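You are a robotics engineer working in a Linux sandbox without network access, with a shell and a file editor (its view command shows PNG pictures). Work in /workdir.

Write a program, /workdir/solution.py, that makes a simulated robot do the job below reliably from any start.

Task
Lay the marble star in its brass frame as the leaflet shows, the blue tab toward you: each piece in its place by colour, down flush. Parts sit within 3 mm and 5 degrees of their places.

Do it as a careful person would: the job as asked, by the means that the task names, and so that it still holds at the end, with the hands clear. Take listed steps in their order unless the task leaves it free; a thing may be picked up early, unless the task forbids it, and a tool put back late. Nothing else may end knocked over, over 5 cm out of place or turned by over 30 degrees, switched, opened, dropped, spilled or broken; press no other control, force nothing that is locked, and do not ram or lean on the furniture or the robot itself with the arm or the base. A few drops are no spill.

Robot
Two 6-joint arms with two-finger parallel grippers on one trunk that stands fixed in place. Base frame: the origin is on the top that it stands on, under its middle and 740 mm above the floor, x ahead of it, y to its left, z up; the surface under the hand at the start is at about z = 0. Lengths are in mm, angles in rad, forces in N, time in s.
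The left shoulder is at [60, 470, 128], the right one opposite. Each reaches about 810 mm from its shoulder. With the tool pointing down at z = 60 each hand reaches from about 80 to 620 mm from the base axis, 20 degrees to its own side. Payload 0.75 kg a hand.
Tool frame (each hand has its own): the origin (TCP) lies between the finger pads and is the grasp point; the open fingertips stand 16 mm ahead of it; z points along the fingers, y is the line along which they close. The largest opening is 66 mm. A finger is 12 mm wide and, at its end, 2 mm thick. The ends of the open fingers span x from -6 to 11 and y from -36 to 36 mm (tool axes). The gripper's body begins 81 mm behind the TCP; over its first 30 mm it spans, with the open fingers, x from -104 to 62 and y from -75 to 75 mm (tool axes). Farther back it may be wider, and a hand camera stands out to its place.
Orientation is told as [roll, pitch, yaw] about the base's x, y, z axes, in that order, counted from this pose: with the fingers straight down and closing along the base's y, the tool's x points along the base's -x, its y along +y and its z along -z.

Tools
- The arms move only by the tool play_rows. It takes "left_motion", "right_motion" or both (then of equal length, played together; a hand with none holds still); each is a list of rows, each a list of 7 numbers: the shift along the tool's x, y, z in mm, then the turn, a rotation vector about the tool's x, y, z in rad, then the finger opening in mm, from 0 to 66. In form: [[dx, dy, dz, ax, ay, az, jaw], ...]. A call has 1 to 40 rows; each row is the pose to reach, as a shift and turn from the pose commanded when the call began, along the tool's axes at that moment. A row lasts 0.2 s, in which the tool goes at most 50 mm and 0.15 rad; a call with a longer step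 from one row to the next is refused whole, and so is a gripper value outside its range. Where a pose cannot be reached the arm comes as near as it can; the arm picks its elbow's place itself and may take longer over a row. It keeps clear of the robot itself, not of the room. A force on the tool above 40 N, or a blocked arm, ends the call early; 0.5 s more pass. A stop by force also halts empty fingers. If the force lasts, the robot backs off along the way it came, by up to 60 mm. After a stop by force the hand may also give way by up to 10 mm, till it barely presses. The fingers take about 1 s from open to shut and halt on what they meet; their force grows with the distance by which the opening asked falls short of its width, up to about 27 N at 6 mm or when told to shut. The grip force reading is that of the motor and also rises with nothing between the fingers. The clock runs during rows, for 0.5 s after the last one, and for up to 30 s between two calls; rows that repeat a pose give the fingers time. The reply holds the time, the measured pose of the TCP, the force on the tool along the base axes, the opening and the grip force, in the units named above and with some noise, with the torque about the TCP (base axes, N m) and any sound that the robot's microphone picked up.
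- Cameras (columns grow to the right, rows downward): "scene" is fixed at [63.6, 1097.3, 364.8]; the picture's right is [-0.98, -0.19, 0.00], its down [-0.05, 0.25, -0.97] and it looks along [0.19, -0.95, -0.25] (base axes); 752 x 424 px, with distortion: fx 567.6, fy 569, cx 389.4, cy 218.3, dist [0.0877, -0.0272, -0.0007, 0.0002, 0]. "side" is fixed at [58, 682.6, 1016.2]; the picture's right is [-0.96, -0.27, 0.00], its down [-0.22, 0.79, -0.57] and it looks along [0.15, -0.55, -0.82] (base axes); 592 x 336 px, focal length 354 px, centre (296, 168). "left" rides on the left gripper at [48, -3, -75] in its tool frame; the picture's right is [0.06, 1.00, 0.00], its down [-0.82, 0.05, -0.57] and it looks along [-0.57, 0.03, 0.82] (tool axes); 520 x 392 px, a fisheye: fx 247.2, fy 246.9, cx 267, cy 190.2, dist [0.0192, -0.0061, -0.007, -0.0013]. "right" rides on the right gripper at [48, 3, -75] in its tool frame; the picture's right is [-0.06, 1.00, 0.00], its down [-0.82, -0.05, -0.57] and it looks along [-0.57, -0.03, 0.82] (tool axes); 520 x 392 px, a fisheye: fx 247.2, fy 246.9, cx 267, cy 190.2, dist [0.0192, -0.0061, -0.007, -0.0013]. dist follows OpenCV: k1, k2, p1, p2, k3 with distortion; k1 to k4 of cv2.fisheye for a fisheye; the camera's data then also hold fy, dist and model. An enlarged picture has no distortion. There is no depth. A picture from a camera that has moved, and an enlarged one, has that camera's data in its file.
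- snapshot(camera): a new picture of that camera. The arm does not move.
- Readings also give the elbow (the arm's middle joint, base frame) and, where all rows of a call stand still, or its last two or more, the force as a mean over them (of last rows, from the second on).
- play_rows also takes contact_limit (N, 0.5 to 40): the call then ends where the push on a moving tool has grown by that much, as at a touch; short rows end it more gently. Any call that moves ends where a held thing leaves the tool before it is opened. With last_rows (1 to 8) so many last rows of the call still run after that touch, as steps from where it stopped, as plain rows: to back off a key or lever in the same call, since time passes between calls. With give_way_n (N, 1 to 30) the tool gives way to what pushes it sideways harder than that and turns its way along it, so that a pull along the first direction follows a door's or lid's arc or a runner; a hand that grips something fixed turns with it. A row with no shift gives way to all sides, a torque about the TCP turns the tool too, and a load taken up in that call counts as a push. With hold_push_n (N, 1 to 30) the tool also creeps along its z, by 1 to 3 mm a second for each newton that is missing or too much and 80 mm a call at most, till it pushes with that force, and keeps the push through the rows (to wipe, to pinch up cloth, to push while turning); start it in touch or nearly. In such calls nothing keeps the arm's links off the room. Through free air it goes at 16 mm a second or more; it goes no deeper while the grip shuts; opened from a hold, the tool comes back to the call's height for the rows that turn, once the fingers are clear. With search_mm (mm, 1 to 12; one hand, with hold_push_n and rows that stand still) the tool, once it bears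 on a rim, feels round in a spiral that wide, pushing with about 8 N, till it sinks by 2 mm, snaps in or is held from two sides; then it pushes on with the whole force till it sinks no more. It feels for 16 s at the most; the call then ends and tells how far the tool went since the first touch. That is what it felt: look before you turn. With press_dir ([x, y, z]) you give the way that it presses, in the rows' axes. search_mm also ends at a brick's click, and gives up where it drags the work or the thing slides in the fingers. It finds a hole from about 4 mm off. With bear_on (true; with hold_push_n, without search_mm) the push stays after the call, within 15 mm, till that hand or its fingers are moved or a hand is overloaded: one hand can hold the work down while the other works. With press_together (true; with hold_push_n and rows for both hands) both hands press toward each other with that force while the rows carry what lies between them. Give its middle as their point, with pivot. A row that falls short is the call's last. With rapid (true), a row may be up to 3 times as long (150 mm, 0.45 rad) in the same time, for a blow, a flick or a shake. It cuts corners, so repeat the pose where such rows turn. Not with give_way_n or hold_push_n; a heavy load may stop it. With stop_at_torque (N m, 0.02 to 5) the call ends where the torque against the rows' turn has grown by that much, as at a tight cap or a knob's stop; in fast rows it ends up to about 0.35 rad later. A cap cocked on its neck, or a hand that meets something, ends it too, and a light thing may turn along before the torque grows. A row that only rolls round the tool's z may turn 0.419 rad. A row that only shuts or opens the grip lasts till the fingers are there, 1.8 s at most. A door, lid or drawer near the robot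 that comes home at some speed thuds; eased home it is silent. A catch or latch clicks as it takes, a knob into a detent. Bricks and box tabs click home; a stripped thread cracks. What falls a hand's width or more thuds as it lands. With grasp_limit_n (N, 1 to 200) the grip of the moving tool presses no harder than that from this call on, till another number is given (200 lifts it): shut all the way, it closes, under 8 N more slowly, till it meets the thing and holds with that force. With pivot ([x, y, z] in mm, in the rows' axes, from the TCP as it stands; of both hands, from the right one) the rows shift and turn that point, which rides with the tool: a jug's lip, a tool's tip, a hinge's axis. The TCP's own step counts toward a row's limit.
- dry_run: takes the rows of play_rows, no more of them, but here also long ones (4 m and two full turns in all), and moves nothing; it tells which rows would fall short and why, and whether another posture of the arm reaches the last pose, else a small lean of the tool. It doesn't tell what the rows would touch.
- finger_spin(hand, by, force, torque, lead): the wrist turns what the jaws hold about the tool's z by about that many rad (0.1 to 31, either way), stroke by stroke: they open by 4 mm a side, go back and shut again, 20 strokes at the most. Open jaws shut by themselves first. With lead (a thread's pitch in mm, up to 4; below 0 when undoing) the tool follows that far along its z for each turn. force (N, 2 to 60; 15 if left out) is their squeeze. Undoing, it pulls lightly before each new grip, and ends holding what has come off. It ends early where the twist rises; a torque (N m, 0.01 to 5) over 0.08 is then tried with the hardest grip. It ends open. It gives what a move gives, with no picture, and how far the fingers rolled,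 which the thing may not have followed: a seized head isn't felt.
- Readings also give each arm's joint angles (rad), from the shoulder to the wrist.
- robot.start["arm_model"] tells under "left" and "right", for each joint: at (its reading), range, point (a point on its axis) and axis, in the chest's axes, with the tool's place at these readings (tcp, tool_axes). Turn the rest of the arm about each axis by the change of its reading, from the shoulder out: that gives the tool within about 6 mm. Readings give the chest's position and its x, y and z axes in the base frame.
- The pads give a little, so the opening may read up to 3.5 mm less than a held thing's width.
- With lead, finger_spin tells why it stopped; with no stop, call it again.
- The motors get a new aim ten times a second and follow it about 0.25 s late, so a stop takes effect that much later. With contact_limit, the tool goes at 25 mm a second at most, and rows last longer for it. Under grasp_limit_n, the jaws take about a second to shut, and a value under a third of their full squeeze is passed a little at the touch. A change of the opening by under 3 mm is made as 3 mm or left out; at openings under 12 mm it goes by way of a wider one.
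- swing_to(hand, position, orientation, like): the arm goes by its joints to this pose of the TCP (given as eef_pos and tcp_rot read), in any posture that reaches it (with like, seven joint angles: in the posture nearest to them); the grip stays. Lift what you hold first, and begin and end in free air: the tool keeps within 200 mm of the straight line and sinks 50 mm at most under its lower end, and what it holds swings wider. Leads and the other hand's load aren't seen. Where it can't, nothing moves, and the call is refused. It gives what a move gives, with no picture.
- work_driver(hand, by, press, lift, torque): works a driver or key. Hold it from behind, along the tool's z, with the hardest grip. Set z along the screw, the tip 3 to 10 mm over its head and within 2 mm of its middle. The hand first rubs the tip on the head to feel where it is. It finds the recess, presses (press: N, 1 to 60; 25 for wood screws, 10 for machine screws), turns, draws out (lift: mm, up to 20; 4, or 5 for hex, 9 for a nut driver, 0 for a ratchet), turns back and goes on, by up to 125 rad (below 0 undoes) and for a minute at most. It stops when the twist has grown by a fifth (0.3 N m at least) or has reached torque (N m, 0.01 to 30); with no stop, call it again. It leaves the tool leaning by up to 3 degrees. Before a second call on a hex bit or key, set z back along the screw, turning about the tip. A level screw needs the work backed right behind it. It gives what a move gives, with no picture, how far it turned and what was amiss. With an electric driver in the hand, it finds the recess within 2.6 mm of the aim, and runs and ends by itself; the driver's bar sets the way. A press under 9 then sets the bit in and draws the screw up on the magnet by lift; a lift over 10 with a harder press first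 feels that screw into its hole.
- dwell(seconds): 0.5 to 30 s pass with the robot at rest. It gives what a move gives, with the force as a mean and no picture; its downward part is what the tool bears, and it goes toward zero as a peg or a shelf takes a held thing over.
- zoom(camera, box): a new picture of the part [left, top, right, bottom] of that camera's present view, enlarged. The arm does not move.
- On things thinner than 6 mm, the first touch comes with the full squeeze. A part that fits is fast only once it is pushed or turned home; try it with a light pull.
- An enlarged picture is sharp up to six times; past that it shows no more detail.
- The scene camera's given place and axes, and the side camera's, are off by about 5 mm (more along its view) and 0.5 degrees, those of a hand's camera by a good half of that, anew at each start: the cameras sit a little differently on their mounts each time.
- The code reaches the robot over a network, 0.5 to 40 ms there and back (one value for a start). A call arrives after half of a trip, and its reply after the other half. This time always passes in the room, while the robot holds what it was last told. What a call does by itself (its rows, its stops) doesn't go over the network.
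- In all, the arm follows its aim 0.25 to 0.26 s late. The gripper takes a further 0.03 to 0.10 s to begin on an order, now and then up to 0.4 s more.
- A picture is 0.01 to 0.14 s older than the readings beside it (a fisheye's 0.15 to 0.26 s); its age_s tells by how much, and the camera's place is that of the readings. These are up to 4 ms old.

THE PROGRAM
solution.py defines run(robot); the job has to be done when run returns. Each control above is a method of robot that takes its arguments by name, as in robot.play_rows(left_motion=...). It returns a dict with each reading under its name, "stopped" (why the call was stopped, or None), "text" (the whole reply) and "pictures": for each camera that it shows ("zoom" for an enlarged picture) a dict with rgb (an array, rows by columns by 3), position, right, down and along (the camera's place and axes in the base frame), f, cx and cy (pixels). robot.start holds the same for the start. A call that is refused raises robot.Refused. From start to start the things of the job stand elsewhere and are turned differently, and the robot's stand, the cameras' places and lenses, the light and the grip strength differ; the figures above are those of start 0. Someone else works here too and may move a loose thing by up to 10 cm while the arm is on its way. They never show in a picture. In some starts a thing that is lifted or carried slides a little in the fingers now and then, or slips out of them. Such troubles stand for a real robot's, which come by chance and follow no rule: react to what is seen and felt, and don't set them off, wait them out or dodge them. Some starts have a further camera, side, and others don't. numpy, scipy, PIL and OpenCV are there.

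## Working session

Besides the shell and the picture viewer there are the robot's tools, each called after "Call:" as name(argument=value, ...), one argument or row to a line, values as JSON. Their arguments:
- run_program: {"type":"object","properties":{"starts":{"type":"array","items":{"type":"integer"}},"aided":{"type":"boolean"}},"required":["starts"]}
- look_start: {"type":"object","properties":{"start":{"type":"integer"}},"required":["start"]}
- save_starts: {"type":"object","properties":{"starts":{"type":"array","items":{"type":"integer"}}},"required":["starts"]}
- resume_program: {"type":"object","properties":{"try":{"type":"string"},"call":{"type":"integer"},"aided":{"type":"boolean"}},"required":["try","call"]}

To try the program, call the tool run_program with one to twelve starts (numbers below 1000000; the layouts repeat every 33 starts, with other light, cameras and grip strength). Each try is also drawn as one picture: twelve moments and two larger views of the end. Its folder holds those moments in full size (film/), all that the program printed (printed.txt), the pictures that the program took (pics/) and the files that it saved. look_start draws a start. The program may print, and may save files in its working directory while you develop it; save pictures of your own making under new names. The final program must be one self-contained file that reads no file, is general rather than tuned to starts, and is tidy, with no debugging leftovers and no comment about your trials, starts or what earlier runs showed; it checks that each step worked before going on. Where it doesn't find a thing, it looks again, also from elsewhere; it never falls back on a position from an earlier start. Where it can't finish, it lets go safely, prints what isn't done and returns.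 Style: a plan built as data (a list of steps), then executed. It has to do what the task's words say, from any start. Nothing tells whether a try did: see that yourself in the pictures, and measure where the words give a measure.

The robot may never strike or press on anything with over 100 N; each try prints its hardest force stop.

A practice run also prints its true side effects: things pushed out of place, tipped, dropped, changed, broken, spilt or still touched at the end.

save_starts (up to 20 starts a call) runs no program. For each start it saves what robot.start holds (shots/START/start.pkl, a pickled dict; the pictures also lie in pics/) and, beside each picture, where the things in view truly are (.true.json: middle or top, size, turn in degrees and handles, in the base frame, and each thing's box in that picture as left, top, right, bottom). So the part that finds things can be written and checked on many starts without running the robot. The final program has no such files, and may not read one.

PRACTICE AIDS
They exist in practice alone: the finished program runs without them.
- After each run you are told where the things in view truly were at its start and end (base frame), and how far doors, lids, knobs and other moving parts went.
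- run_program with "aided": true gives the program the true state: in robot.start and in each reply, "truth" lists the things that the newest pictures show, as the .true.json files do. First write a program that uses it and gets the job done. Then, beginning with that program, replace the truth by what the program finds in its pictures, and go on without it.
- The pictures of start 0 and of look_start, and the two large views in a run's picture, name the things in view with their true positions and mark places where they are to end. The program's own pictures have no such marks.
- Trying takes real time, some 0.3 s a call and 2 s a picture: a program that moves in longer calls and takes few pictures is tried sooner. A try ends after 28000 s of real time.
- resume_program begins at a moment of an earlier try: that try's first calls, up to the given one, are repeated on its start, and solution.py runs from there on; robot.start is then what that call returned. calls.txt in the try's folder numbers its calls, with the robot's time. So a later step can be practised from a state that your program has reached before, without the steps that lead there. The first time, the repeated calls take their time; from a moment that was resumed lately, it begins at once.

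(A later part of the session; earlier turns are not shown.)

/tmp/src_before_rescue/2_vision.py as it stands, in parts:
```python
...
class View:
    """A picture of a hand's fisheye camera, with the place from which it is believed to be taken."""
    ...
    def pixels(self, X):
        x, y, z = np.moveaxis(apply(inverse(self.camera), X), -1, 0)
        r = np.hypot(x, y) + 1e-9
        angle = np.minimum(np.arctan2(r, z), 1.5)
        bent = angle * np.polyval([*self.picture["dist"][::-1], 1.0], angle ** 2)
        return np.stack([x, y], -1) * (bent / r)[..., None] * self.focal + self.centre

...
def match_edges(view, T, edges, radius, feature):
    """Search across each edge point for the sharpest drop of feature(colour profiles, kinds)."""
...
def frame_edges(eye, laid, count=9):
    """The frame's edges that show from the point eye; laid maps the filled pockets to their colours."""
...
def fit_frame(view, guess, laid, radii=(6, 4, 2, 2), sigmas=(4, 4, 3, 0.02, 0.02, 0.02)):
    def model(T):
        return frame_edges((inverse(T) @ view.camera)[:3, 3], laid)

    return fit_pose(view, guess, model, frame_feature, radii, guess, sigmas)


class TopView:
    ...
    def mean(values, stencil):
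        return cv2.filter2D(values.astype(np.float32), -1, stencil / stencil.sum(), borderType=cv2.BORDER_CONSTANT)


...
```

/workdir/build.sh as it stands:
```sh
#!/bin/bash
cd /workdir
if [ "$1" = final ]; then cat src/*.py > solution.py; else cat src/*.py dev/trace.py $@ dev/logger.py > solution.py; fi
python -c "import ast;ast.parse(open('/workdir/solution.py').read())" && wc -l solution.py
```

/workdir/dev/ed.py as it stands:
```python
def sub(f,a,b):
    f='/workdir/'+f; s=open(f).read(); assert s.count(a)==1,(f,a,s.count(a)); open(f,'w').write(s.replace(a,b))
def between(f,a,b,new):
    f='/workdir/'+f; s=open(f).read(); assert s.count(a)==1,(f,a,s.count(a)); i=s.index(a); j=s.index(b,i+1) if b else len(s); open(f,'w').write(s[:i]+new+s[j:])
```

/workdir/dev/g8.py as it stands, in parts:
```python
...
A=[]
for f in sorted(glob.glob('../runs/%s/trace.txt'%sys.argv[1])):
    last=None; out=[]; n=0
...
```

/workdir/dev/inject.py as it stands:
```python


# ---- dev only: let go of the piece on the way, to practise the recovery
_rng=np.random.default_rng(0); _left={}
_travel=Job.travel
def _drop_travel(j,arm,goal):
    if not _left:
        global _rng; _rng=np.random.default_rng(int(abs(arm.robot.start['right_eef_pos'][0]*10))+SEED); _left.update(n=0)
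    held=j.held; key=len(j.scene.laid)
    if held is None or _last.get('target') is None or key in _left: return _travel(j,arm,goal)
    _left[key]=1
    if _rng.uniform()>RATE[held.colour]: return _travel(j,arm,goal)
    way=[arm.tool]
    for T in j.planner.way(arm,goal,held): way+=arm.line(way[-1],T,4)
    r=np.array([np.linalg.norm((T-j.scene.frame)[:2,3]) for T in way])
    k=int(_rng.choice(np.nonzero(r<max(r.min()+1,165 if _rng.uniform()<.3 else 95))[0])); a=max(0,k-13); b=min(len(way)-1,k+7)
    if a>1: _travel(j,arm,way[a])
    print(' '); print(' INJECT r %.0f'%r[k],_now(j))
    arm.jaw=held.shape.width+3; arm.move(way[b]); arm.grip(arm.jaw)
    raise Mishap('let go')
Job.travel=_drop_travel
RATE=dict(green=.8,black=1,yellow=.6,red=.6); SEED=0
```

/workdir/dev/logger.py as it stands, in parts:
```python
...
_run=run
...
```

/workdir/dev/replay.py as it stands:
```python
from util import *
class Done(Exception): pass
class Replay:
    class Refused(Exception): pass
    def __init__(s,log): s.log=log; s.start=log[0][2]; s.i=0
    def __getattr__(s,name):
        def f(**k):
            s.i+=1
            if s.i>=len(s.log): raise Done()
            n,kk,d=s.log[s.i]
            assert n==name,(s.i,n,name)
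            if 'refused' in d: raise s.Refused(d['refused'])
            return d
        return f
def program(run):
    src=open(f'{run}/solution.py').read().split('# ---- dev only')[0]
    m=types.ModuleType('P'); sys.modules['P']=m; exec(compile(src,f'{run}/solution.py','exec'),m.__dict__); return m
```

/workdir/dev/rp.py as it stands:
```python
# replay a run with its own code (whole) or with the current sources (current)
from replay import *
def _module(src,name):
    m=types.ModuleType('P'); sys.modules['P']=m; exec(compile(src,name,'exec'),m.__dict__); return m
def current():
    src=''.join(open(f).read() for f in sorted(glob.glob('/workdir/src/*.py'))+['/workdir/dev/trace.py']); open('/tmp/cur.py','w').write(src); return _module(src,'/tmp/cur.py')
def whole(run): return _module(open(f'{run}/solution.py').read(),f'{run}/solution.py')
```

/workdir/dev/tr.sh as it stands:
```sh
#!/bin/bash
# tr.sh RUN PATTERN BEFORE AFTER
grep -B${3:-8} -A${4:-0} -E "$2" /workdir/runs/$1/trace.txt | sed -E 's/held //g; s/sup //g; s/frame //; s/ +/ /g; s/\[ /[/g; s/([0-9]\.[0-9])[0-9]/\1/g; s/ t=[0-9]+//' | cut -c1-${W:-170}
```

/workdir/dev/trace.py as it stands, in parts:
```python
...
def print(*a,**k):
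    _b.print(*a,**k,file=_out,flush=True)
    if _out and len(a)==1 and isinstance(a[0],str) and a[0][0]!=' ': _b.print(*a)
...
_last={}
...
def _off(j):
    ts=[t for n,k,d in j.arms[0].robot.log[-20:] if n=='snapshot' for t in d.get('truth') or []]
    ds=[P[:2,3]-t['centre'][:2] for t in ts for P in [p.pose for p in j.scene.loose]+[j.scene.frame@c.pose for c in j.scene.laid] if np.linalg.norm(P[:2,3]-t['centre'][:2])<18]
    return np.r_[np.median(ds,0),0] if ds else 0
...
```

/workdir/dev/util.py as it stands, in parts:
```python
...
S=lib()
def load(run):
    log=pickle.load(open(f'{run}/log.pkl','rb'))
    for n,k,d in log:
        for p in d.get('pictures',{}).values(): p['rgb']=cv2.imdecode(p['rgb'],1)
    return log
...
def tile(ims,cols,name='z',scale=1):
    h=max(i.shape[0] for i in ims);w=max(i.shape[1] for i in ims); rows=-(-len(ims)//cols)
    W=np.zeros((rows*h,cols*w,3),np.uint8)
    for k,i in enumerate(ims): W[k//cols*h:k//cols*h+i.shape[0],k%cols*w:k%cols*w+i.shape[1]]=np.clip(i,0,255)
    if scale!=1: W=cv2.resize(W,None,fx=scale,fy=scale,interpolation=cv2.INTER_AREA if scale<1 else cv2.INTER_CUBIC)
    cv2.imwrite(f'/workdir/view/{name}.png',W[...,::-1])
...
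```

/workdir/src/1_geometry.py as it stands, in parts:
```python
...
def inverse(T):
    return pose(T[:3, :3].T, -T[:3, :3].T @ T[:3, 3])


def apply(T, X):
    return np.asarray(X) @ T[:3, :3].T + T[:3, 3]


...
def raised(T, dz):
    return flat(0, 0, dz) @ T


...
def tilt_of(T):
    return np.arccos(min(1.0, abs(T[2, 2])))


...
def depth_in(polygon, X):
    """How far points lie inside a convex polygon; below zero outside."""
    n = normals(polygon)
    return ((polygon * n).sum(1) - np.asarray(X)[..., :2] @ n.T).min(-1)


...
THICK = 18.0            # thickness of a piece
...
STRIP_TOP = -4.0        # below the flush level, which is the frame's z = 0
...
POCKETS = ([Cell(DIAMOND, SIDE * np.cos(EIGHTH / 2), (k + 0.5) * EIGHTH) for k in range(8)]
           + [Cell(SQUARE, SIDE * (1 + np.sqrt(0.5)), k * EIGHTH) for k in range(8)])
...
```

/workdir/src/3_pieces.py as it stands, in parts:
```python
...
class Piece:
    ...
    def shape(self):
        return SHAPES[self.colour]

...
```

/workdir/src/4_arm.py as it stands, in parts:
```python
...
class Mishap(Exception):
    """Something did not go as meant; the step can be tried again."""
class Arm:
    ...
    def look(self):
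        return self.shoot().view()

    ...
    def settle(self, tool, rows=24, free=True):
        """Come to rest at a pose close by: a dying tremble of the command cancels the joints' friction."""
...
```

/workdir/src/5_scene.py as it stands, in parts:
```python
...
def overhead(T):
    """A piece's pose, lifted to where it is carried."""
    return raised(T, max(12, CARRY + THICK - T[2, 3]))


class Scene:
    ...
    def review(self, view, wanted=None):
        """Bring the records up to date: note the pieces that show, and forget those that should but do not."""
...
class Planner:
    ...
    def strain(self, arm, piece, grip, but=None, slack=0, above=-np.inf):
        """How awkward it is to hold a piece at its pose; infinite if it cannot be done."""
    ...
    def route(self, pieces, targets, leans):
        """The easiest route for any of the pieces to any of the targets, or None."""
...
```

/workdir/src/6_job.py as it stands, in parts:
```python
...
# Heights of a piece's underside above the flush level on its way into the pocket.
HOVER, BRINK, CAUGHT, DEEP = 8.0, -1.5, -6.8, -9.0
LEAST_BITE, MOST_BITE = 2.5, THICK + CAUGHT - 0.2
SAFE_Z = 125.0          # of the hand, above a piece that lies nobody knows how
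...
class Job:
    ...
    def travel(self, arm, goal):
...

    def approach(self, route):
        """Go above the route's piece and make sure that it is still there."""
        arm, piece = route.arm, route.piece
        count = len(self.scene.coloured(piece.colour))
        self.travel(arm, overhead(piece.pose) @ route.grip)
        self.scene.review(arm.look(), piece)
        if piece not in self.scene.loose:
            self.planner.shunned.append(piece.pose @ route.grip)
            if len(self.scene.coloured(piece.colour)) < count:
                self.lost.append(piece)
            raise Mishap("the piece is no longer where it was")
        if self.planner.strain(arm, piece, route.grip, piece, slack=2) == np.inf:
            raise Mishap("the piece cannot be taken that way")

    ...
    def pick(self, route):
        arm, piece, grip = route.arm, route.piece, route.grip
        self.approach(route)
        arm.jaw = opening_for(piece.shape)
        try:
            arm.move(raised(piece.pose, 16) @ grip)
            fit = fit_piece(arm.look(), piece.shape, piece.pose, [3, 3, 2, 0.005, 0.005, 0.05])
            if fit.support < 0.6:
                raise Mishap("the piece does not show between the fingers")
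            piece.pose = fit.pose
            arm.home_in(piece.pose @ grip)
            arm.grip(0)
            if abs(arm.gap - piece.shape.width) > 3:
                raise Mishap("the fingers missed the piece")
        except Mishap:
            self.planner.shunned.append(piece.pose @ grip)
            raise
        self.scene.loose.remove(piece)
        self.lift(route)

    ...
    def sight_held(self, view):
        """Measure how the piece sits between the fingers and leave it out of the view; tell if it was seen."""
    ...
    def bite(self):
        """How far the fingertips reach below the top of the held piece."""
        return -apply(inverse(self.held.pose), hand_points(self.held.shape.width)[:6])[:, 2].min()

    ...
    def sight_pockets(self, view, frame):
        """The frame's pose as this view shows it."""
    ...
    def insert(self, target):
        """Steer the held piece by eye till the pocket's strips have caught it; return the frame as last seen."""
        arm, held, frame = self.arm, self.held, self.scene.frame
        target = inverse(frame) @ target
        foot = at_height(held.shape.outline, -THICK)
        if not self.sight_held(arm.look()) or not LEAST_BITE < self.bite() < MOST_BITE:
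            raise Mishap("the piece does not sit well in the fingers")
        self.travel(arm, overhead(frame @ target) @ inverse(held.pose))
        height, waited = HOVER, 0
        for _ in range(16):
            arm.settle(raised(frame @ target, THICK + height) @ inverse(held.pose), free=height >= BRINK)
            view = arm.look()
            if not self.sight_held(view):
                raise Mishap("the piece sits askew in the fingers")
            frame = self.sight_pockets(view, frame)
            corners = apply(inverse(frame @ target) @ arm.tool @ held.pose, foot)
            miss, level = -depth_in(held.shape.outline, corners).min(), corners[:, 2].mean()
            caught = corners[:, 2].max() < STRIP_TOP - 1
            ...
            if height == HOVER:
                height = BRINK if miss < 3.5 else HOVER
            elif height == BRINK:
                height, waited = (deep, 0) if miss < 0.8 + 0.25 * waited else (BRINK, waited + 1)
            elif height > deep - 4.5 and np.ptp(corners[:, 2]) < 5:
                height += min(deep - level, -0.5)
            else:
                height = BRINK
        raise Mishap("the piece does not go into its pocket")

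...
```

View /workdir/view/z.png

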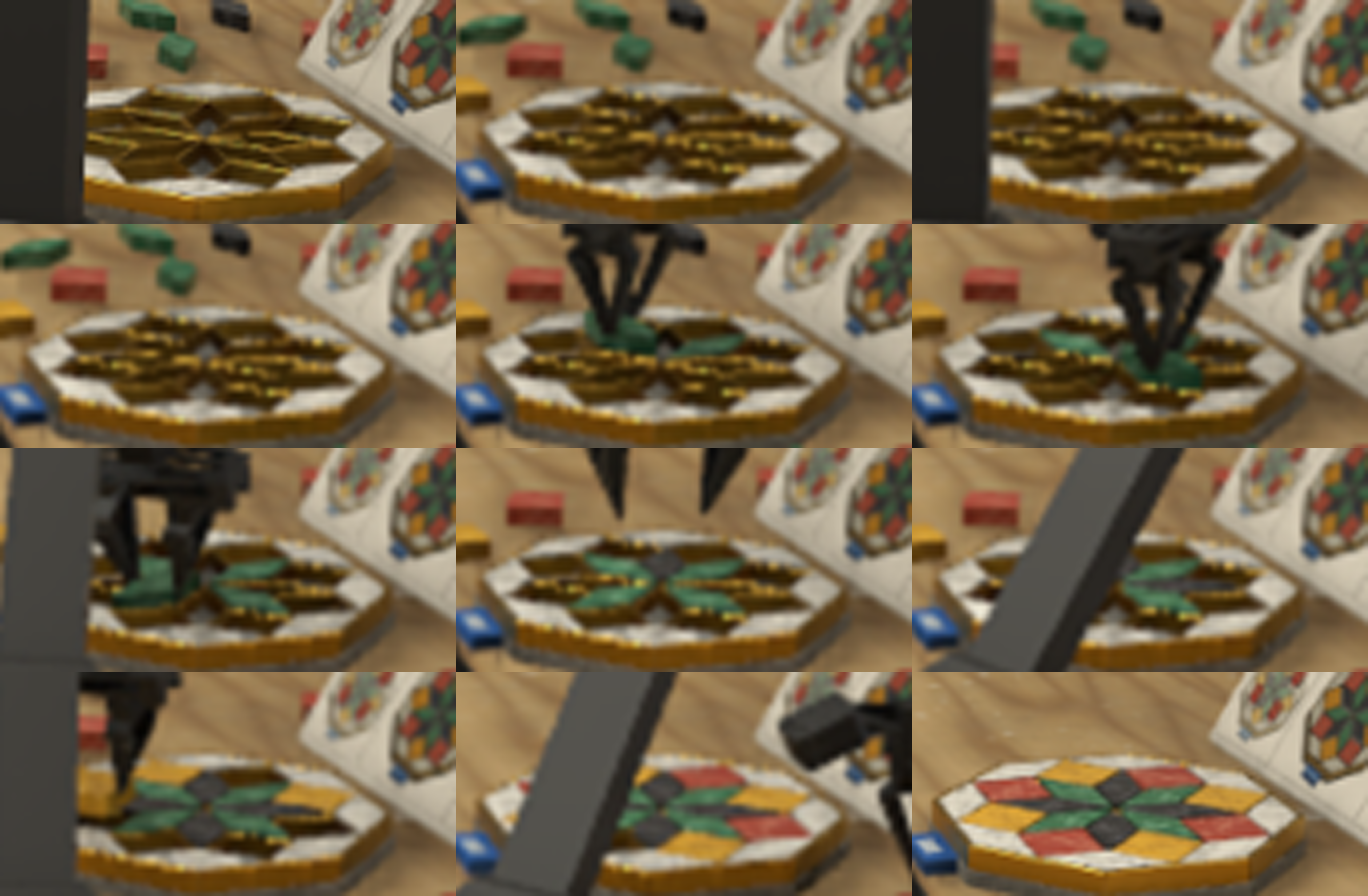

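```bash
cd /workdir/runs/019_start6 && python - <<'EOF'
import cv2,glob,numpy as np
fs=sorted(glob.glob('film/*'))
ims=[cv2.imread(f)[...,0].astype(np.float32) for f in fs]
def shift(a,b,box):
    x0,y0,x1,y1=box; best=[]
    for dx in np.arange(-2,2.01,.1):
        for dy in np.arange(-1.5,1.51,.1):
            w=cv2.warpAffine(b,np.array([[1,0,-x0-dx],[0,1,-y0-dy]]),(x1-x0,y1-y0),flags=cv2.INTER_CUBIC); p=a[y0:y1,x0:x1]
            best.append((np.corrcoef(w.ravel(),p.ravel())[0,1],dx,dy))
    return '%.2f %.1f %.1f'%max(best)
for f,i in zip(fs,ims): print(f[5:],'rim',shift(ims[1],i,(406,203,416,222)),'| tab',shift(ims[1],i,(315,214,330,228)),'| leaflet',shift(ims[1],i,(392,178,412,196)))
EOF
```

```text
00_0s.png rim 0.99 0.1 0.0 | tab 0.58 1.5 0.4 | leaflet 0.98 0.1 -0.1
01_22s.png rim 1.00 0.0 0.0 | tab 1.00 0.0 0.0 | leaflet 1.00 0.0 0.0
02_63s.png rim 1.00 0.0 0.0 | tab 0.55 2.0 -0.3 | leaflet 1.00 0.0 0.0
03_120s.png rim 1.00 0.0 0.0 | tab 1.00 0.0 0.0 | leaflet 1.00 0.1 -0.1
04_181s.png rim 1.00 0.0 0.0 | tab 1.00 0.0 0.0 | leaflet 1.00 0.1 -0.1
05_224s.png rim 1.00 0.0 0.0 | tab 1.00 0.0 0.0 | leaflet 0.96 0.2 0.1
06_316s.png rim 1.00 0.0 0.0 | tab 0.49 1.7 -0.7 | leaflet 1.00 0.1 -0.1
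07_401s.png rim 1.00 0.0 0.0 | tab 1.00 0.1 0.0 | leaflet 1.00 0.0 0.0
08_556s.png rim 1.00 0.0 0.0 | tab 0.97 0.0 0.0 | leaflet 1.00 0.1 -0.1
09_697s.png rim 1.00 0.0 0.0 | tab 0.54 2.0 -0.5 | leaflet 1.00 0.1 -0.1
10_916s.png rim 0.99 0.0 0.3 | tab 0.95 -0.3 0.1 | leaflet 0.18 -0.5 0.3
11_991s.png rim 0.98 0.1 0.2 | tab 0.97 -0.2 0.2 | leaflet 0.98 0.0 -0.1
```

```bash
cd /workdir && cat > /tmp/e2.py <<'EOF'
import sys; sys.path.insert(0,'/workdir/dev')
from ed import *
f='src/6_job.py'
between(f,'''        height, waited = HOVER, 0
''','''        raise Mishap("the piece does not go into its pocket")''','''        height, waited, eased = HOVER, 0, 0
        for _ in range(20):
            arm.settle(raised(frame @ target, THICK + height) @ inverse(held.pose), free=height >= BRINK)
            view = arm.look()
            if not self.sight_held(view):
                raise Mishap("the piece sits askew in the fingers")
            frame = self.sight_pockets(view, frame)
            corners = apply(inverse(frame @ target) @ arm.tool @ held.pose, foot)
            miss, level = -depth_in(held.shape.outline, corners).min(), corners[:, 2].mean()
            lowest = self.bite() - THICK        # the level at which the fingertips would enter the joints
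            deep = np.clip(lowest + 2.5, DEEP, CAUGHT + (0.5 if eased else -0.7))
            if height < BRINK and level < CAUGHT + min(eased, 1.2) and corners[:, 2].max() < STRIP_TOP - 1:
                if level > lowest + 0.7 or eased == 4:
                    return frame
                height, eased = min(height + deep - level, BRINK - 1), eased + 1
            elif self.bite() > MOST_BITE or tilt_of(held.pose @ self.grip) > 0.2:
                raise Mishap("the piece has shifted too far in the fingers")
            elif height == HOVER:
                height = BRINK if miss < 3.5 else HOVER
            elif height == BRINK:
                height, waited = (deep, 0) if miss < 0.8 + 0.25 * waited else (BRINK, waited + 1)
            elif height > deep - 4.5 and np.ptp(corners[:, 2]) < 5:
                height += min(0.7 * (deep - level), -0.5)
            else:
                height = BRINK
''')
sub(f,'''HOVER, BRINK, CAUGHT, DEEP = 8.0, -1.5, -6.8, -9.0''','''HOVER, BRINK, CAUGHT, DEEP = 8.0, -1.5, -6.8, -8.5''')
sub(f,'''LEAST_BITE, MOST_BITE = 2.5, THICK + CAUGHT - 0.2''','''LEAST_BITE, MOST_BITE = 2.5, 11.0        # how far the fingertips may reach down the sides of a piece that is laid''')
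EOF
python /tmp/e2.py && ./build.sh && W=170 bash dev/tr.sh 019_start0 "shifted too far" 9 3 && W=170 bash dev/tr.sh 019_start9 "does not sit well" 4 3;  W=170 bash dev/tr.sh 019_start9 "does not show between" 2 8 
```

```text
2024 solution.py
 took: moved [6.1 -8. 0.2 0.9] gap 48.3
 [-1.7 0.1 -1.0 0.0 1.3 0.0] 0.9/55 n1 [-1.1 0.0 -1.3 0.0 0.7 0.0] 0.9/55 n1 | 0.7/90 miss 1.5 level 8.9 [-0.5 -0.7 0.1] F [3.5 -4.2 -0.6] #367
 [-1.0 0.1 -1.4 -0.0 0.7 -0.0] 0.9/56 n1 | 0.8/73 miss 0.4 level -0.8 [0.1 0.1 -0.1] F [-2.7 2.4 -3.2] #369
 [-1.0 0.1 -1.4 -0.0 0.7 0.0] 0.9/56 n1 | 0.7/59 miss 0.2 level -8.2 [-0.1 -0. -0.0] F [1.1 -0.5 -0.1] #371
 seat True [0.1 0.1 -0.3 -1.0 -0.9 0.1] 0.8/84 0.8 #374
== red square at 135 degrees 11 #374
 pick left red [614.3 333.0 8.6] lean 0.3 cost 1.7 to [282.0 132.6 30. ] #374
 took: moved [-1.8 -1.2 -1.2 -0.7] gap 48.3
 [0.0 0.0 -2.0 0.0 0.2 -0.1] 1.0/55 n1 [1.5 -0.3 -4.1 0.0 0.0 0.0] 0.8/46 n31 | 0.8/115 miss 1.1 level 9.0 [-0.0 -0.2 0.0] F [0.3 -0.9 -3.2] #389
red square at 135 degrees: the piece has shifted too far in the fingers
 put down [195. 215. 18.] tilt 0 #391
 pick left red [195. 215. 9.] lean 0.0 cost 0.1 to [282.0 132.6 30. ] #395
 took: moved [0.1 0.6 -0.9 -0.0] gap 48.3
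 seat True [1.1 0.2 -0.3 -1.4 1.0 -0.1] 0.9/95 0.9 #125
== green diamond at 202 degrees 4 #125
 pick left green [202.8 472.7 8.7 ] lean 0.3 cost 1.4 to [301.6 51.9 30. ] #125
 took: moved [1.2 3.3 -2.0 0.1 ] gap 32.9
 [1.0 -0.2 -0.0 -0.0 0.2 -0.0] 0.5/29 n31 green diamond at 202 degrees: the piece does not sit well in the fingers
 put down [210. 395. 18.] tilt 0 #135
 pick left green [210. 395. 9.] lean 0.3 cost 1.3 to [301.6 51.9 30. ] #139
 took: moved [-4.0 -1.4 -1.5 0.1] gap 32.9
== black diamond at 158 degrees 3 #217
 pick right black [195.9 -269.0 8.6] lean 0.0 cost 0.3 to [135. 5. 18.] #217
black diamond at 158 degrees: the piece does not show between the fingers
 pick right black [212.1 -360.0 7.8] lean 0.0 cost 0.2 to [135. 5. 18.] #222
 review: gone [('black', array([194., -266., 9.]))] new []
 took: moved [0.7 -1.9 0.1 0.6] gap 32.9
 put down [135. 5. 18.] tilt 0 #230
 pick left black [135. 5. 9.] lean 0.0 cost 0.1 to [301.7 88.7 30. ] #234
 took: moved [-1.8 3.0 1.0 0.0] gap 32.9
 [1.2 0.3 1.1 0.0 0.0 0.2] 1.0/64 n1 [1.2 0.2 1. -0.0 -0.1 0.1] 0.9/61 n1 | 0.9/191 miss 0.5 level 8.1 [0.0 0.1 0.2] F [-0.9 0.1 -1.5] #246
 [1.1 0.2 1.2 -0.0 -0.4 0.1] 0.8/54 n1 | 0.9/190 miss 1.8 level -0.5 [0.1 0.5 0.3 ] F [-3.2 6.2 -1.9] #248
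```

```bash
cd /workdir && cat > /tmp/e3.py <<'EOF'
import sys; sys.path.insert(0,'/workdir/dev')
from ed import *
f='src/6_job.py'
between(f,'''    def approach(self, route):''','''        if self.planner.strain(arm, piece, route.grip, piece, slack=2)''','''    def unaccounted(self, colour):
        """Whether there is a piece of the colour that is neither laid, nor loose, nor known to be lost."""
        known = [*self.scene.laid.values(), *(piece.colour for piece in self.scene.loose + self.lost)]
        return known.count(colour) < list(self.pattern.values()).count(colour)

    def approach(self, route):
        """Go above the route's piece and make sure that it is still there."""
        arm, piece, before = route.arm, route.piece, list(self.scene.loose)
        self.travel(arm, overhead(piece.pose) @ route.grip)
        self.scene.review(arm.look(), piece)
        for other in before:
            if other not in self.scene.loose and self.unaccounted(other.colour):
                self.lost.append(other)
        if piece not in self.scene.loose:
            self.planner.shunned.append(piece.pose @ route.grip)
            raise Mishap("the piece is no longer where it was")
''')
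sub(f,'''            if fit.support < 0.6:
                raise Mishap("the piece does not show between the fingers")
''','''            if fit.support < 0.6:
                self.approach(route)
                raise Mishap("the piece does not show between the fingers")
''')
EOF
python /tmp/e3.py && ./build.sh dev/inject.py
```

```text
2052 solution.py
```

Call:
run_program(
  starts=[28,32,20,21],
  aided=true,
)

```text
start 28: the program ran to its end; ended at 1900 s after 934 calls; force stops 0; side effects: none; picture: runs/020_start28/film.png
truly, at the start (base frame, mm): green marble diamond middle [221.0, 342.0, 9.0], turned 78.0 degrees; black marble diamond middle [562.0, -439.0, 9.0], turned 168.0 degrees; green marble diamond middle [492.0, 248.0, 9.0], turned -96.0 degrees; black marble diamond middle [309.0, -406.0, 9.0], turned -153.0 degrees; green marble diamond middle [563.0, 266.0, 9.0], turned 89.0 degrees; black marble diamond middle [334.0, -498.0, 9.0], turned 153.0 degrees; green marble diamond middle [569.0, -331.0, 9.0], turned 110.0 degrees; black marble diamond middle [361.0, 368.0, 9.0], turned 150.0 degrees; yellow marble square middle [397.0, 176.0, 9.0], turned 127.0 degrees; red marble square middle [240.0, -245.0, 9.0], turned -157.0 degrees; yellow marble square middle [433.0, -218.0, 9.0], turned 59.0 degrees; red marble square middle [631.0, 263.0, 9.0], turned 101.0 degrees; yellow marble square middle [443.0, -350.0, 9.0], turned -40.0 degrees; red marble square middle [80.0, 106.0, 9.0], turned -119.0 degrees; yellow marble square middle [298.0, 176.0, 9.0], turned 28.0 degrees; red marble square middle [339.0, -261.0, 9.0], turned 164.0 degrees
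truly, at the end (base frame, mm): green marble diamond middle [327.0, 14.0, 21.0], turned 112.0 degrees; black marble diamond middle [326.0, -74.0, 21.0], turned -112.0 degrees; green marble diamond middle [389.0, -11.0, 21.0], turned -158.0 degrees; black marble diamond middle [389.0, -49.0, 21.0], turned 158.0 degrees; green marble diamond middle [301.0, -48.0, 21.0], turned -158.0 degrees; black marble diamond middle [301.0, -11.0, 21.0], turned 157.0 degrees; green marble diamond middle [363.0, -75.0, 21.0], turned -68.0 degrees; black marble diamond middle [363.0, 15.0, 21.0], turned 68.0 degrees; yellow marble square middle [256.0, -30.0, 21.0], turned 135.0 degrees; red marble square middle [408.0, -92.0, 21.0], turned -90.0 degrees; yellow marble square middle [345.0, -119.0, 21.0], turned 46.0 degrees; red marble square middle [631.0, 263.0, 9.0], turned 101.0 degrees; yellow marble square middle [434.0, -30.0, 21.0], turned -135.0 degrees; red marble square middle [432.0, 156.0, 9.0], turned -90.0 degrees; yellow marble square middle [345.0, 59.0, 21.0], turned 45.0 degrees; red marble square middle [339.0, -261.0, 9.0], turned 164.0 degrees
green diamond at 292 degrees: let go
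green diamond at 22 degrees: let go
green diamond at 202 degrees: let go
green diamond at 112 degrees: let go
black diamond at 338 degrees: let go
black diamond at 247 degrees: let go
black diamond at 68 degrees: let go
black diamond at 158 degrees: let go
yellow square at 0 degrees: let go
red square at 45 degrees: the frame does not show as it should
red square at 45 degrees: the frame does not show as it should
red square at 45 degrees: the frame does not show as it should
red square at 45 degrees: the frame does not show as it should
red square at 45 degrees: the frame does not show as it should
red square at 45 degrees: the frame does not show as it should
red square at 45 degrees: the frame does not show as it should
red square at 45 degrees: the frame does not show as it should
red square at 45 degrees: the frame does not show as it should
red square at 45 degrees: the frame does not show as it should
Stopped: the red square at 45 degrees could not be laid
Not done: red square at 45 degrees, red square at 225 degrees, red square at 135 degrees
wall 1249 s

start 32: the program ran to its end; ended at 2313 s after 1165 calls; force stops 0; side effects: none; picture: runs/020_start32/film.png
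truly, at the start (base frame, mm): green marble diamond middle [310.0, 279.0, 9.0], turned -115.0 degrees; black marble diamond middle [59.0, -210.0, 9.0], turned -118.0 degrees; green marble diamond middle [487.0, 508.0, 9.0], turned -16.0 degrees; black marble diamond middle [281.0, -151.0, 9.0], turned -59.0 degrees; green marble diamond middle [620.0, 458.0, 9.0], turned 97.0 degrees; black marble diamond middle [411.0, -266.0, 9.0], turned -128.0 degrees; green marble diamond middle [307.0, -329.0, 9.0], turned 162.0 degrees; black marble diamond middle [427.0, 365.0, 9.0], turned -95.0 degrees; yellow marble square middle [413.0, 251.0, 9.0], turned -74.0 degrees; red marble square middle [175.0, -156.0, 9.0], turned 34.0 degrees; yellow marble square middle [551.0, -292.0, 9.0], turned 22.0 degrees; red marble square middle [519.0, 360.0, 9.0], turned -91.0 degrees; yellow marble square middle [418.0, -144.0, 9.0], turned -137.0 degrees; red marble square middle [82.0, 237.0, 9.0], turned 107.0 degrees; yellow marble square middle [239.0, 401.0, 9.0], turned 124.0 degrees; red marble square middle [271.0, -254.0, 9.0], turned -1.0 degrees
truly, at the end (base frame, mm): green marble diamond middle [327.0, 114.0, 21.0], turned 113.0 degrees; black marble diamond middle [389.0, 51.0, 21.0], turned 158.0 degrees; green marble diamond middle [389.0, 88.0, 21.0], turned 23.0 degrees; black marble diamond middle [326.0, 25.0, 21.0], turned -113.0 degrees; green marble diamond middle [363.0, 25.0, 21.0], turned 112.0 degrees; black marble diamond middle [301.0, 88.0, 21.0], turned 157.0 degrees; green marble diamond middle [301.0, 52.0, 21.0], turned -158.0 degrees; black marble diamond middle [363.0, 114.0, 21.0], turned -113.0 degrees; yellow marble square middle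 [434.0, 70.0, 21.0], turned -45.0 degrees; red marble square middle [407.0, 6.0, 21.0], turned 180.0 degrees; yellow marble square middle [345.0, -19.0, 21.0], turned 45.0 degrees; red marble square middle [283.0, 133.0, 21.0], turned 180.0 degrees; yellow marble square middle [256.0, 70.0, 21.0], turned 135.0 degrees; red marble square middle [408.0, 133.0, 21.0], turned 90.0 degrees; yellow marble square middle [345.0, 158.0, 21.0], turned 135.0 degrees; red marble square middle [282.0, 7.0, 21.0], turned 0.0 degrees
green diamond at 22 degrees: the piece is no longer where it was
green diamond at 22 degrees: let go
green diamond at 22 degrees: stopped in row 3 (left hand): the held thing left the tool; the commanded pose is now the measured one
green diamond at 112 degrees: let go
green diamond at 292 degrees: let go
green diamond at 202 degrees: let go
black diamond at 68 degrees: let go
black diamond at 68 degrees: stopped in row 1 (left hand): the held thing left the tool; the commanded pose is now the measured one
black diamond at 68 degrees: stopped in row 1 (left hand): the held thing left the tool; the commanded pose is now the measured one
black diamond at 338 degrees: let go
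black diamond at 158 degrees: stopped in row 5 (right hand): the held thing left the tool; the commanded pose is now the measured one
black diamond at 158 degrees: let go
black diamond at 247 degrees: let go
yellow square at 0 degrees: let go
yellow square at 180 degrees: let go
red square at 45 degrees: let go
red square at 135 degrees: let go
red square at 135 degrees: stopped in row 4 (left hand): the held thing left the tool; the commanded pose is now the measured one
red square at 315 degrees: let go
red square at 315 degrees: the piece does not lie flush
red square at 225 degrees: let go
The star is laid.
wall 1461 s

start 20: the program ran to its end; ended at 1855 s after 919 calls; force stops 0; side effects: none; picture: runs/020_start20/film.png
truly, at the start (base frame, mm): green marble diamond middle [285.0, 252.0, 9.0], turned -10.0 degrees; black marble diamond middle [300.0, -201.0, 9.0], turned -102.0 degrees; green marble diamond middle [442.0, 464.0, 9.0], turned 30.0 degrees; black marble diamond middle [159.0, -352.0, 9.0], turned 170.0 degrees; green marble diamond middle [200.0, 368.0, 9.0], turned -146.0 degrees; black marble diamond middle [590.0, -196.0, 9.0], turned -180.0 degrees; green marble diamond middle [121.0, -60.0, 9.0], turned 127.0 degrees; black marble diamond middle [214.0, 468.0, 9.0], turned 5.0 degrees; yellow marble square middle [531.0, 442.0, 9.0], turned -88.0 degrees; red marble square middle [174.0, -218.0, 9.0], turned -103.0 degrees; yellow marble square middle [485.0, -330.0, 9.0], turned -68.0 degrees; red marble square middle [505.0, 340.0, 9.0], turned -5.0 degrees; yellow marble square middle [467.0, -193.0, 9.0], turned 11.0 degrees; red marble square middle [396.0, 309.0, 9.0], turned 165.0 degrees;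 yellow marble square middle [90.0, 298.0, 9.0], turned 143.0 degrees; red marble square middle [114.0, 37.0, 9.0], turned 104.0 degrees
truly, at the end (base frame, mm): green marble diamond middle [326.0, 115.0, 21.0], turned -68.0 degrees; black marble diamond middle [389.0, 52.0, 21.0], turned 158.0 degrees; green marble diamond middle [390.0, 88.0, 21.0], turned 22.0 degrees; black marble diamond middle [300.0, 88.0, 21.0], turned -22.0 degrees; green marble diamond middle [301.0, 51.0, 21.0], turned -158.0 degrees; black marble diamond middle [326.0, 25.0, 21.0], turned -113.0 degrees; green marble diamond middle [363.0, 26.0, 21.0], turned 112.0 degrees; black marble diamond middle [364.0, 114.0, 21.0], turned -113.0 degrees; yellow marble square middle [345.0, 159.0, 21.0], turned -45.0 degrees; red marble square middle [407.0, 7.0, 21.0], turned -90.0 degrees; yellow marble square middle [256.0, 70.0, 21.0], turned -45.0 degrees; red marble square middle [408.0, 133.0, 21.0], turned 0.0 degrees; yellow marble square middle [345.0, -20.0, 21.0], turned 45.0 degrees; red marble square middle [282.0, 133.0, 21.0], turned 90.0 degrees; yellow marble square middle [434.0, 70.0, 21.0], turned 135.0 degrees; red marble square middle [282.0, 7.0, 21.0], turned -180.0 degrees
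green diamond at 22 degrees: let go
green diamond at 112 degrees: let go
green diamond at 202 degrees: let go
black diamond at 68 degrees: let go
black diamond at 338 degrees: let go
black diamond at 158 degrees: let go
black diamond at 247 degrees: let go
yellow square at 90 degrees: let go
yellow square at 0 degrees: let go
yellow square at 180 degrees: let go
yellow square at 270 degrees: let go
red square at 45 degrees: let go
The star is laid.
wall 1218 s

start 21: the program ran to its end; ended at 1976 s after 995 calls; force stops 0; side effects: none; picture: runs/020_start21/film.png
truly, at the start (base frame, mm): green marble diamond middle [89.0, 88.0, 9.0], turned -77.0 degrees; black marble diamond middle [605.0, -310.0, 9.0], turned 95.0 degrees; green marble diamond middle [520.0, 431.0, 9.0], turned 112.0 degrees; black marble diamond middle [273.0, -320.0, 9.0], turned -128.0 degrees; green marble diamond middle [397.0, 342.0, 9.0], turned 87.0 degrees; black marble diamond middle [300.0, -406.0, 9.0], turned -7.0 degrees; green marble diamond middle [462.0, -256.0, 9.0], turned -164.0 degrees; black marble diamond middle [537.0, 255.0, 9.0], turned 67.0 degrees; yellow marble square middle [181.0, 327.0, 9.0], turned -38.0 degrees; red marble square middle [204.0, -486.0, 9.0], turned -40.0 degrees; yellow marble square middle [498.0, -333.0, 9.0], turned -84.0 degrees; red marble square middle [399.0, 232.0, 9.0], turned 127.0 degrees; yellow marble square middle [439.0, -485.0, 9.0], turned 118.0 degrees; red marble square middle [284.0, 167.0, 9.0], turned -2.0 degrees; yellow marble square middle [302.0, 267.0, 9.0], turned -145.0 degrees; red marble square middle [147.0, -232.0, 9.0], turned 174.0 degrees
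truly, at the end (base frame, mm): green marble diamond middle [327.0, 14.0, 21.0], turned -67.0 degrees; black marble diamond middle [300.0, -12.0, 21.0], turned -23.0 degrees; green marble diamond middle [301.0, -49.0, 21.0], turned 23.0 degrees; black marble diamond middle [327.0, -75.0, 21.0], turned -113.0 degrees; green marble diamond middle [389.0, -11.0, 21.0], turned 23.0 degrees; black marble diamond middle [389.0, -49.0, 21.0], turned -23.0 degrees; green marble diamond middle [363.0, -74.0, 21.0], turned 112.0 degrees; black marble diamond middle [364.0, 15.0, 21.0], turned 68.0 degrees; yellow marble square middle [345.0, 59.0, 21.0], turned -45.0 degrees; red marble square middle [282.0, 32.0, 21.0], turned -180.0 degrees; yellow marble square middle [434.0, -31.0, 21.0], turned 45.0 degrees; red marble square middle [408.0, 33.0, 21.0], turned -180.0 degrees; yellow marble square middle [345.0, -119.0, 21.0], turned 135.0 degrees; red marble square middle [282.0, -93.0, 21.0], turned 90.0 degrees; yellow marble square middle [256.0, -30.0, 21.0], turned -135.0 degrees; red marble square middle [407.0, -93.0, 21.0], turned 180.0 degrees
green diamond at 292 degrees: let go
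green diamond at 292 degrees: the piece is no longer where it was
green diamond at 292 degrees: the piece is no longer where it was
green diamond at 22 degrees: let go
green diamond at 22 degrees: stopped in row 15 (left hand): the held thing left the tool; the commanded pose is now the measured one
green diamond at 202 degrees: let go
green diamond at 112 degrees: let go
black diamond at 338 degrees: let go
black diamond at 247 degrees: let go
black diamond at 68 degrees: stopped in row 3 (left hand): the held thing left the tool; the commanded pose is now the measured one
black diamond at 68 degrees: let go
black diamond at 158 degrees: let go
yellow square at 270 degrees: let go
yellow square at 0 degrees: let go
yellow square at 0 degrees: stopped in row 3 (right hand): the held thing left the tool; the commanded pose is now the measured one
red square at 225 degrees: let go
red square at 135 degrees: the arm cannot get there
red square at 135 degrees: let go
The star is laid.
wall 1276 s
```

```bash
cd /workdir && W=170 bash dev/tr.sh 020_start28 "== red square at 315" 0 30 | cut -c1-200; cd dev; cat > g9.py <<'EOF'
from util import *
import sys
log=load('../runs/'+sys.argv[1])
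ims=[]
for i in map(int,sys.argv[2:]):
    while log[i][0]!='snapshot': i+=1
    p=list(log[i][2]['pictures'].values())[0]; im=p['rgb'].copy()[:330,30:490].copy(); cv2.putText(im,str(i),(5,25),0,.8,(255,255,0),2); ims.append(im)
tile(ims,3)
EOF
```

```text
== red square at 315 degrees 15 #652
 pick right red [241.9 -245.2 8.6] lean 0.0 cost 0.1 to [409.9 -94.4 30. ] #652
 took: moved [-0.1 0.3 -0.1 -0.3] gap 48.2
 [-1.2 -0.0 -0.2 -0.0 0.5 -0.0] 0.9/55 n1 [-1.1 -0.1 -0.2 -0.4 0.0 -0.0] 0.9/55 n1 | 0.8/153 miss 1.5 level 7.0 [-0.3 -1.2 0.1] F [9.1 10. 0.9] #664
 [-1.1 -0.0 -0.3 -0.3 -0.0 0.0] 0.9/56 n1 | 0.8/131 miss 0.1 level -0.9 [-0.3 0.1 -0.1] F [-3.3 -3.3 -3.8] #666
 [-1.0 0.0 -0.6 -0.1 -0.1 0.0] 0.9/56 n1 | 0.8/118 miss 0.4 level -5.5 [-0.4 0.0 -0.2 ] F [1.2 0.9 -0.1] #668
 [-1.0 0.0 -0.6 -0.0 -0.2 0.0] 0.8/51 n1 | 0.8/115 miss 0.5 level -7.0 [-0.2 -0.1 -0.0] F [5.8 7.7 0.5] #670
 seat True [-0.0 0.2 -0.0 1.3 0.1 -0.2] 0.9/94 0.8 #673
== red square at 45 degrees 9 #673
 pick left red [82.4 104.7 9.2] lean 0.0 cost 1.2 to [410.3 31.1 30. ] #673
 took: moved [0.2 0.2 0.5 0.0] gap 48.2
 [-0.2 0.2 0.5 -0.2 1.5 0.1] 0.9/56 n1 [0.2 0.1 0.3 -0.1 1.0 0.1] 0.9/58 n1 | 0.7/52 miss 0.5 level 4.9 [-0.1 -0.7 -0.1 ] F [-1.6 1.9 -5.9] #685
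 [0.2 0.1 0.3 -0.1 1.0 0.0] 0.9/57 n1 | 0.7/48 miss 0.2 level -1.7 [-0.3 0.0 0.1] F [4. -4.6 -2.6] #687
 [0.2 0.1 0.3 -0.2 0.9 0.0] 0.9/58 n1 red square at 45 degrees: the does not show as it should
 put down [435. 155. 18.] tilt 0 #691
 pick left red [435. 155. 9.] lean 0.0 cost 1.1 to [410.9 31.0 30. ] #699
 took: moved [-1.0 -1.1 -0.9 -0.1] gap 48.2
 [0.6 0.2 0.7 -0.1 1. -0.0] 0.9/58 n1 [1.2 0.1 0.2 -0.1 0.4 0.0] 0.9/57 n1 | 0.7/58 miss 0.5 level 9.4 [-0.4 -1.0 -0.0] F [-6.5 7.9 -4.7] #712
 [1.2 0.0 0.2 -0.1 0.2 0.0] 0.9/56 n1 | 0.6/41 miss 0.6 level -0.7 [-0.2 0.1 0.0] F [10. -11.8 1.9] #714
 [1.2 0.1 0.2 -0.2 0.3 -0.1 ] 0.9/56 n1 red square at 45 degrees: the does not show as it should
 put down [435. 155. 18.] tilt 0 #718
 pick left red [435. 155. 9.] lean 0.0 cost 1.1 to [411.2 31.9 30. ] #726
 took: moved [-0.4 -0.1 -0.3 -0.2] gap 48.2
 [-1.0 0.1 1.1 -0.1 0.8 -0.0] 0.9/55 n1 [-0.4 0.1 0.8 -0.1 0.2 -0.1] 0.9/59 n1 | 0.8/63 miss 1.8 level 10.3 [-0.8 -0.8 0.1] F [9.8 -11.8 2.2] #738
 [-0.4 0.1 0.7 -0.1 -0. -0.2] 0.9/57 n1 red square at 45 degrees: the does not show as it should
 put down [435. 155. 18.] tilt 0 #742
 pick left red [435. 155. 9.] lean 0.0 cost 1.1 to [411.2 31.7 30. ] #750
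 took: moved [-2.6 -0.8 -0.4 -0.6] gap 48.2
 [-0.8 0.1 0.7 -0.1 0.8 -0.0] 0.9/55 n1 [-0.3 0.1 0.4 -0.1 0.2 -0.0] 0.9/57 n1 | 0.8/62 miss 0.7 level 6.4 [-0.1 -0.3 0.0] F [-7.5 8.6 -5.1] #762
 [-0.3 0.1 0.4 -0.1 0.0 0. ] 0.9/58 n1 | 0.7/46 miss 1.2 level -2.1 [-0.4 -0.3 0.1] F [11.3 -15. 0.4] #764
 [-0.3 0.1 0.3 -0.2 0.1 -0.1] 0.9/58 n1 | 0.7/46 miss 0.8 level -1.9 [-0.0 0. 0.3] F [1.5 -1. -2.6] #766
```

```bash
cd /workdir/dev && python g9.py 020_start28 685 687 689 712 714 716
```

```text
(no output)
```

View /workdir/view/z.png

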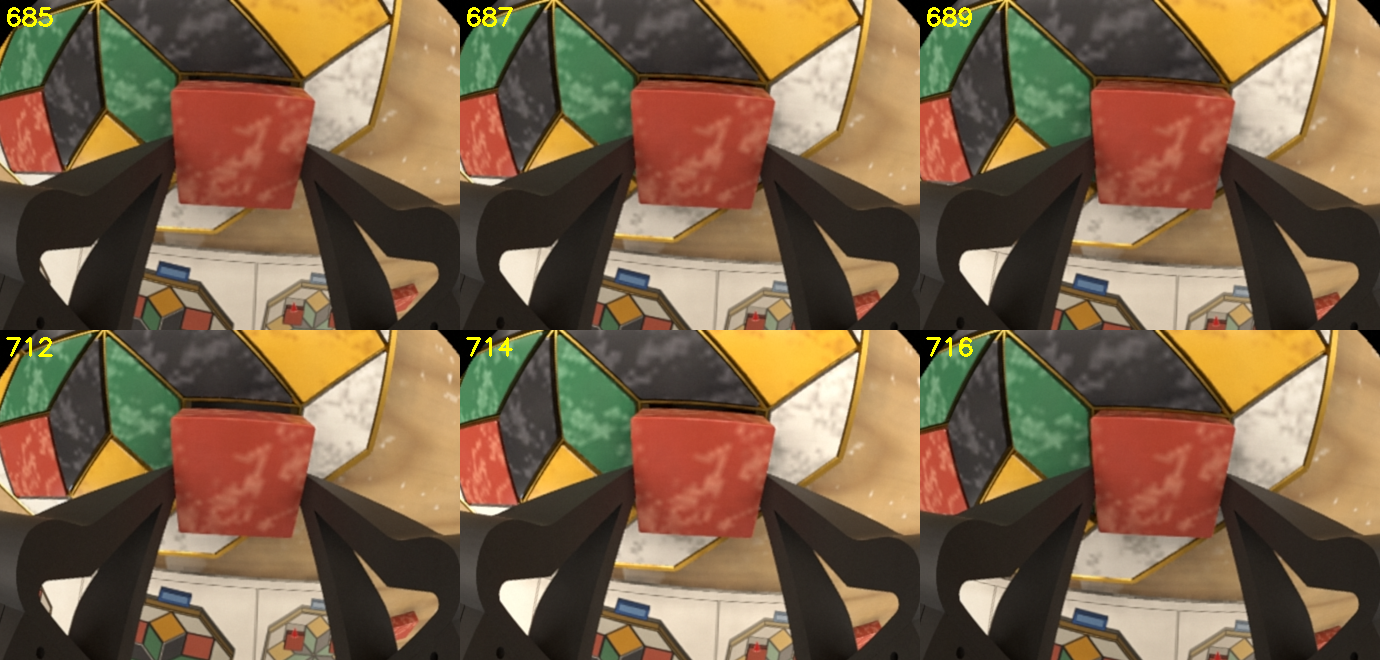

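```bash
cd /workdir/dev && cat > k1.py <<'EOF'
# capture the inputs of sight_pockets by replay
from rp import *
import io,contextlib
for r in sys.argv[1:]:
    run='../runs/'+r; P=whole(run); log=load(run); keep=[]
    f=P.Job.sight_pockets
    def sp(j,view,frame,f=f,keep=keep,P=P):
        keep.append(dict(i=R.i,run=r,pic=view.picture,camera=view.camera,gains=view.gains,hidden=view.hidden.copy(),frame=frame,laid={P.POCKETS.index(c):k for c,k in j.scene.laid.items()},held=j.held is not None,target=P._last.get('target')))
        return f(j,view,frame)
    P.Job.sight_pockets=sp; R=Replay(log)
    try:
        with contextlib.redirect_stdout(io.StringIO()): P._run(R)
    except (Done,AssertionError) as e: print('end',R.i,e)
    pickle.dump(keep,open(f'/tmp/sp_{r}.pkl','wb')); print(r,len(keep))
EOF
export OMP_NUM_THREADS=1 OPENBLAS_NUM_THREADS=1; (python k1.py 020_start28 & python k1.py 019_start0 019_start1 019_start9 019_start17; wait)
```

```text
020_start28 106
019_start0 85
019_start1 75
019_start9 97
019_start17 92
```

```bash
cd /workdir/dev && cat > k2.py <<'EOF'
from util import *
K=[k for f in sorted(glob.glob('/tmp/sp_*.pkl')) for k in pickle.load(open(f,'rb'))]
for k in K:
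    v=k['v']=S.View(k['pic'],k['camera'],k['gains']); v.hidden=k['hidden']; k['L']={S.POCKETS[i]:c for i,c in k['laid'].items()}
def sight(v,frame,L):
    fit=S.fit_frame(v,frame,L)
    if fit.support<.8: fit=max(fit,S.fit_frame(v,frame,L,(14,10,6,4,2,2),(8,8,5,.03,.03,.03)),key=lambda f:f.merit)
    return fit
if __name__=='__main__':
    H=[k for k in K if len(k['laid'])>=9]
    ims=[]
    for k in H: k['fit']=sight(k['v'],k['frame'],k['L'])
    A=np.array([(k['fit'].support,k['fit'].count) for k in H]); print(len(A),np.percentile(A,[0,2,10,50],axis=0).T)
    seen=set()
    for k in sorted(H,key=lambda k:k['fit'].support):
        key=(k['run'],len(k['laid']))
        if key in seen or len(ims)==4: continue
        seen.add(key); v=k['v']; T=k['fit'].pose; e=S.frame_edges((S.inverse(T)@v.camera)[:3,3],k['L'])
        found,across,vis,m=S.match_edges(v,T,e,2,S.frame_feature); uv=v.pixels(S.apply(T,e.points)); r=((uv-found)*across).sum(1)
        z=1.5; im=cv2.resize(np.clip(v.rgb,0,255).astype(np.uint8),None,fx=z,fy=z,interpolation=cv2.INTER_CUBIC)
        for u,a,b,c in zip(uv,vis,m,r):
            if a: cv2.circle(im,tuple(np.round(((u+.5)*z-.5)*8).astype(int)),14,(0,255,255) if b and abs(c)<.9 else (255,0,255) if b else (0,0,255),-1,cv2.LINE_AA,3)
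        ims.append(im[:450,50:730]); print(k['run'],k['i'],'%.2f'%k['fit'].support,k['fit'].count)
    tile(ims,2)
EOF
python k2.py
```

```text
214 [[  0.59   0.67   0.75   0.89]
 [ 36.    38.    48.   127.  ]]
020_start28 792 0.59 36
019_start9 421 0.67 60
019_start9 568 0.72 56
019_start1 279 0.75 41
```

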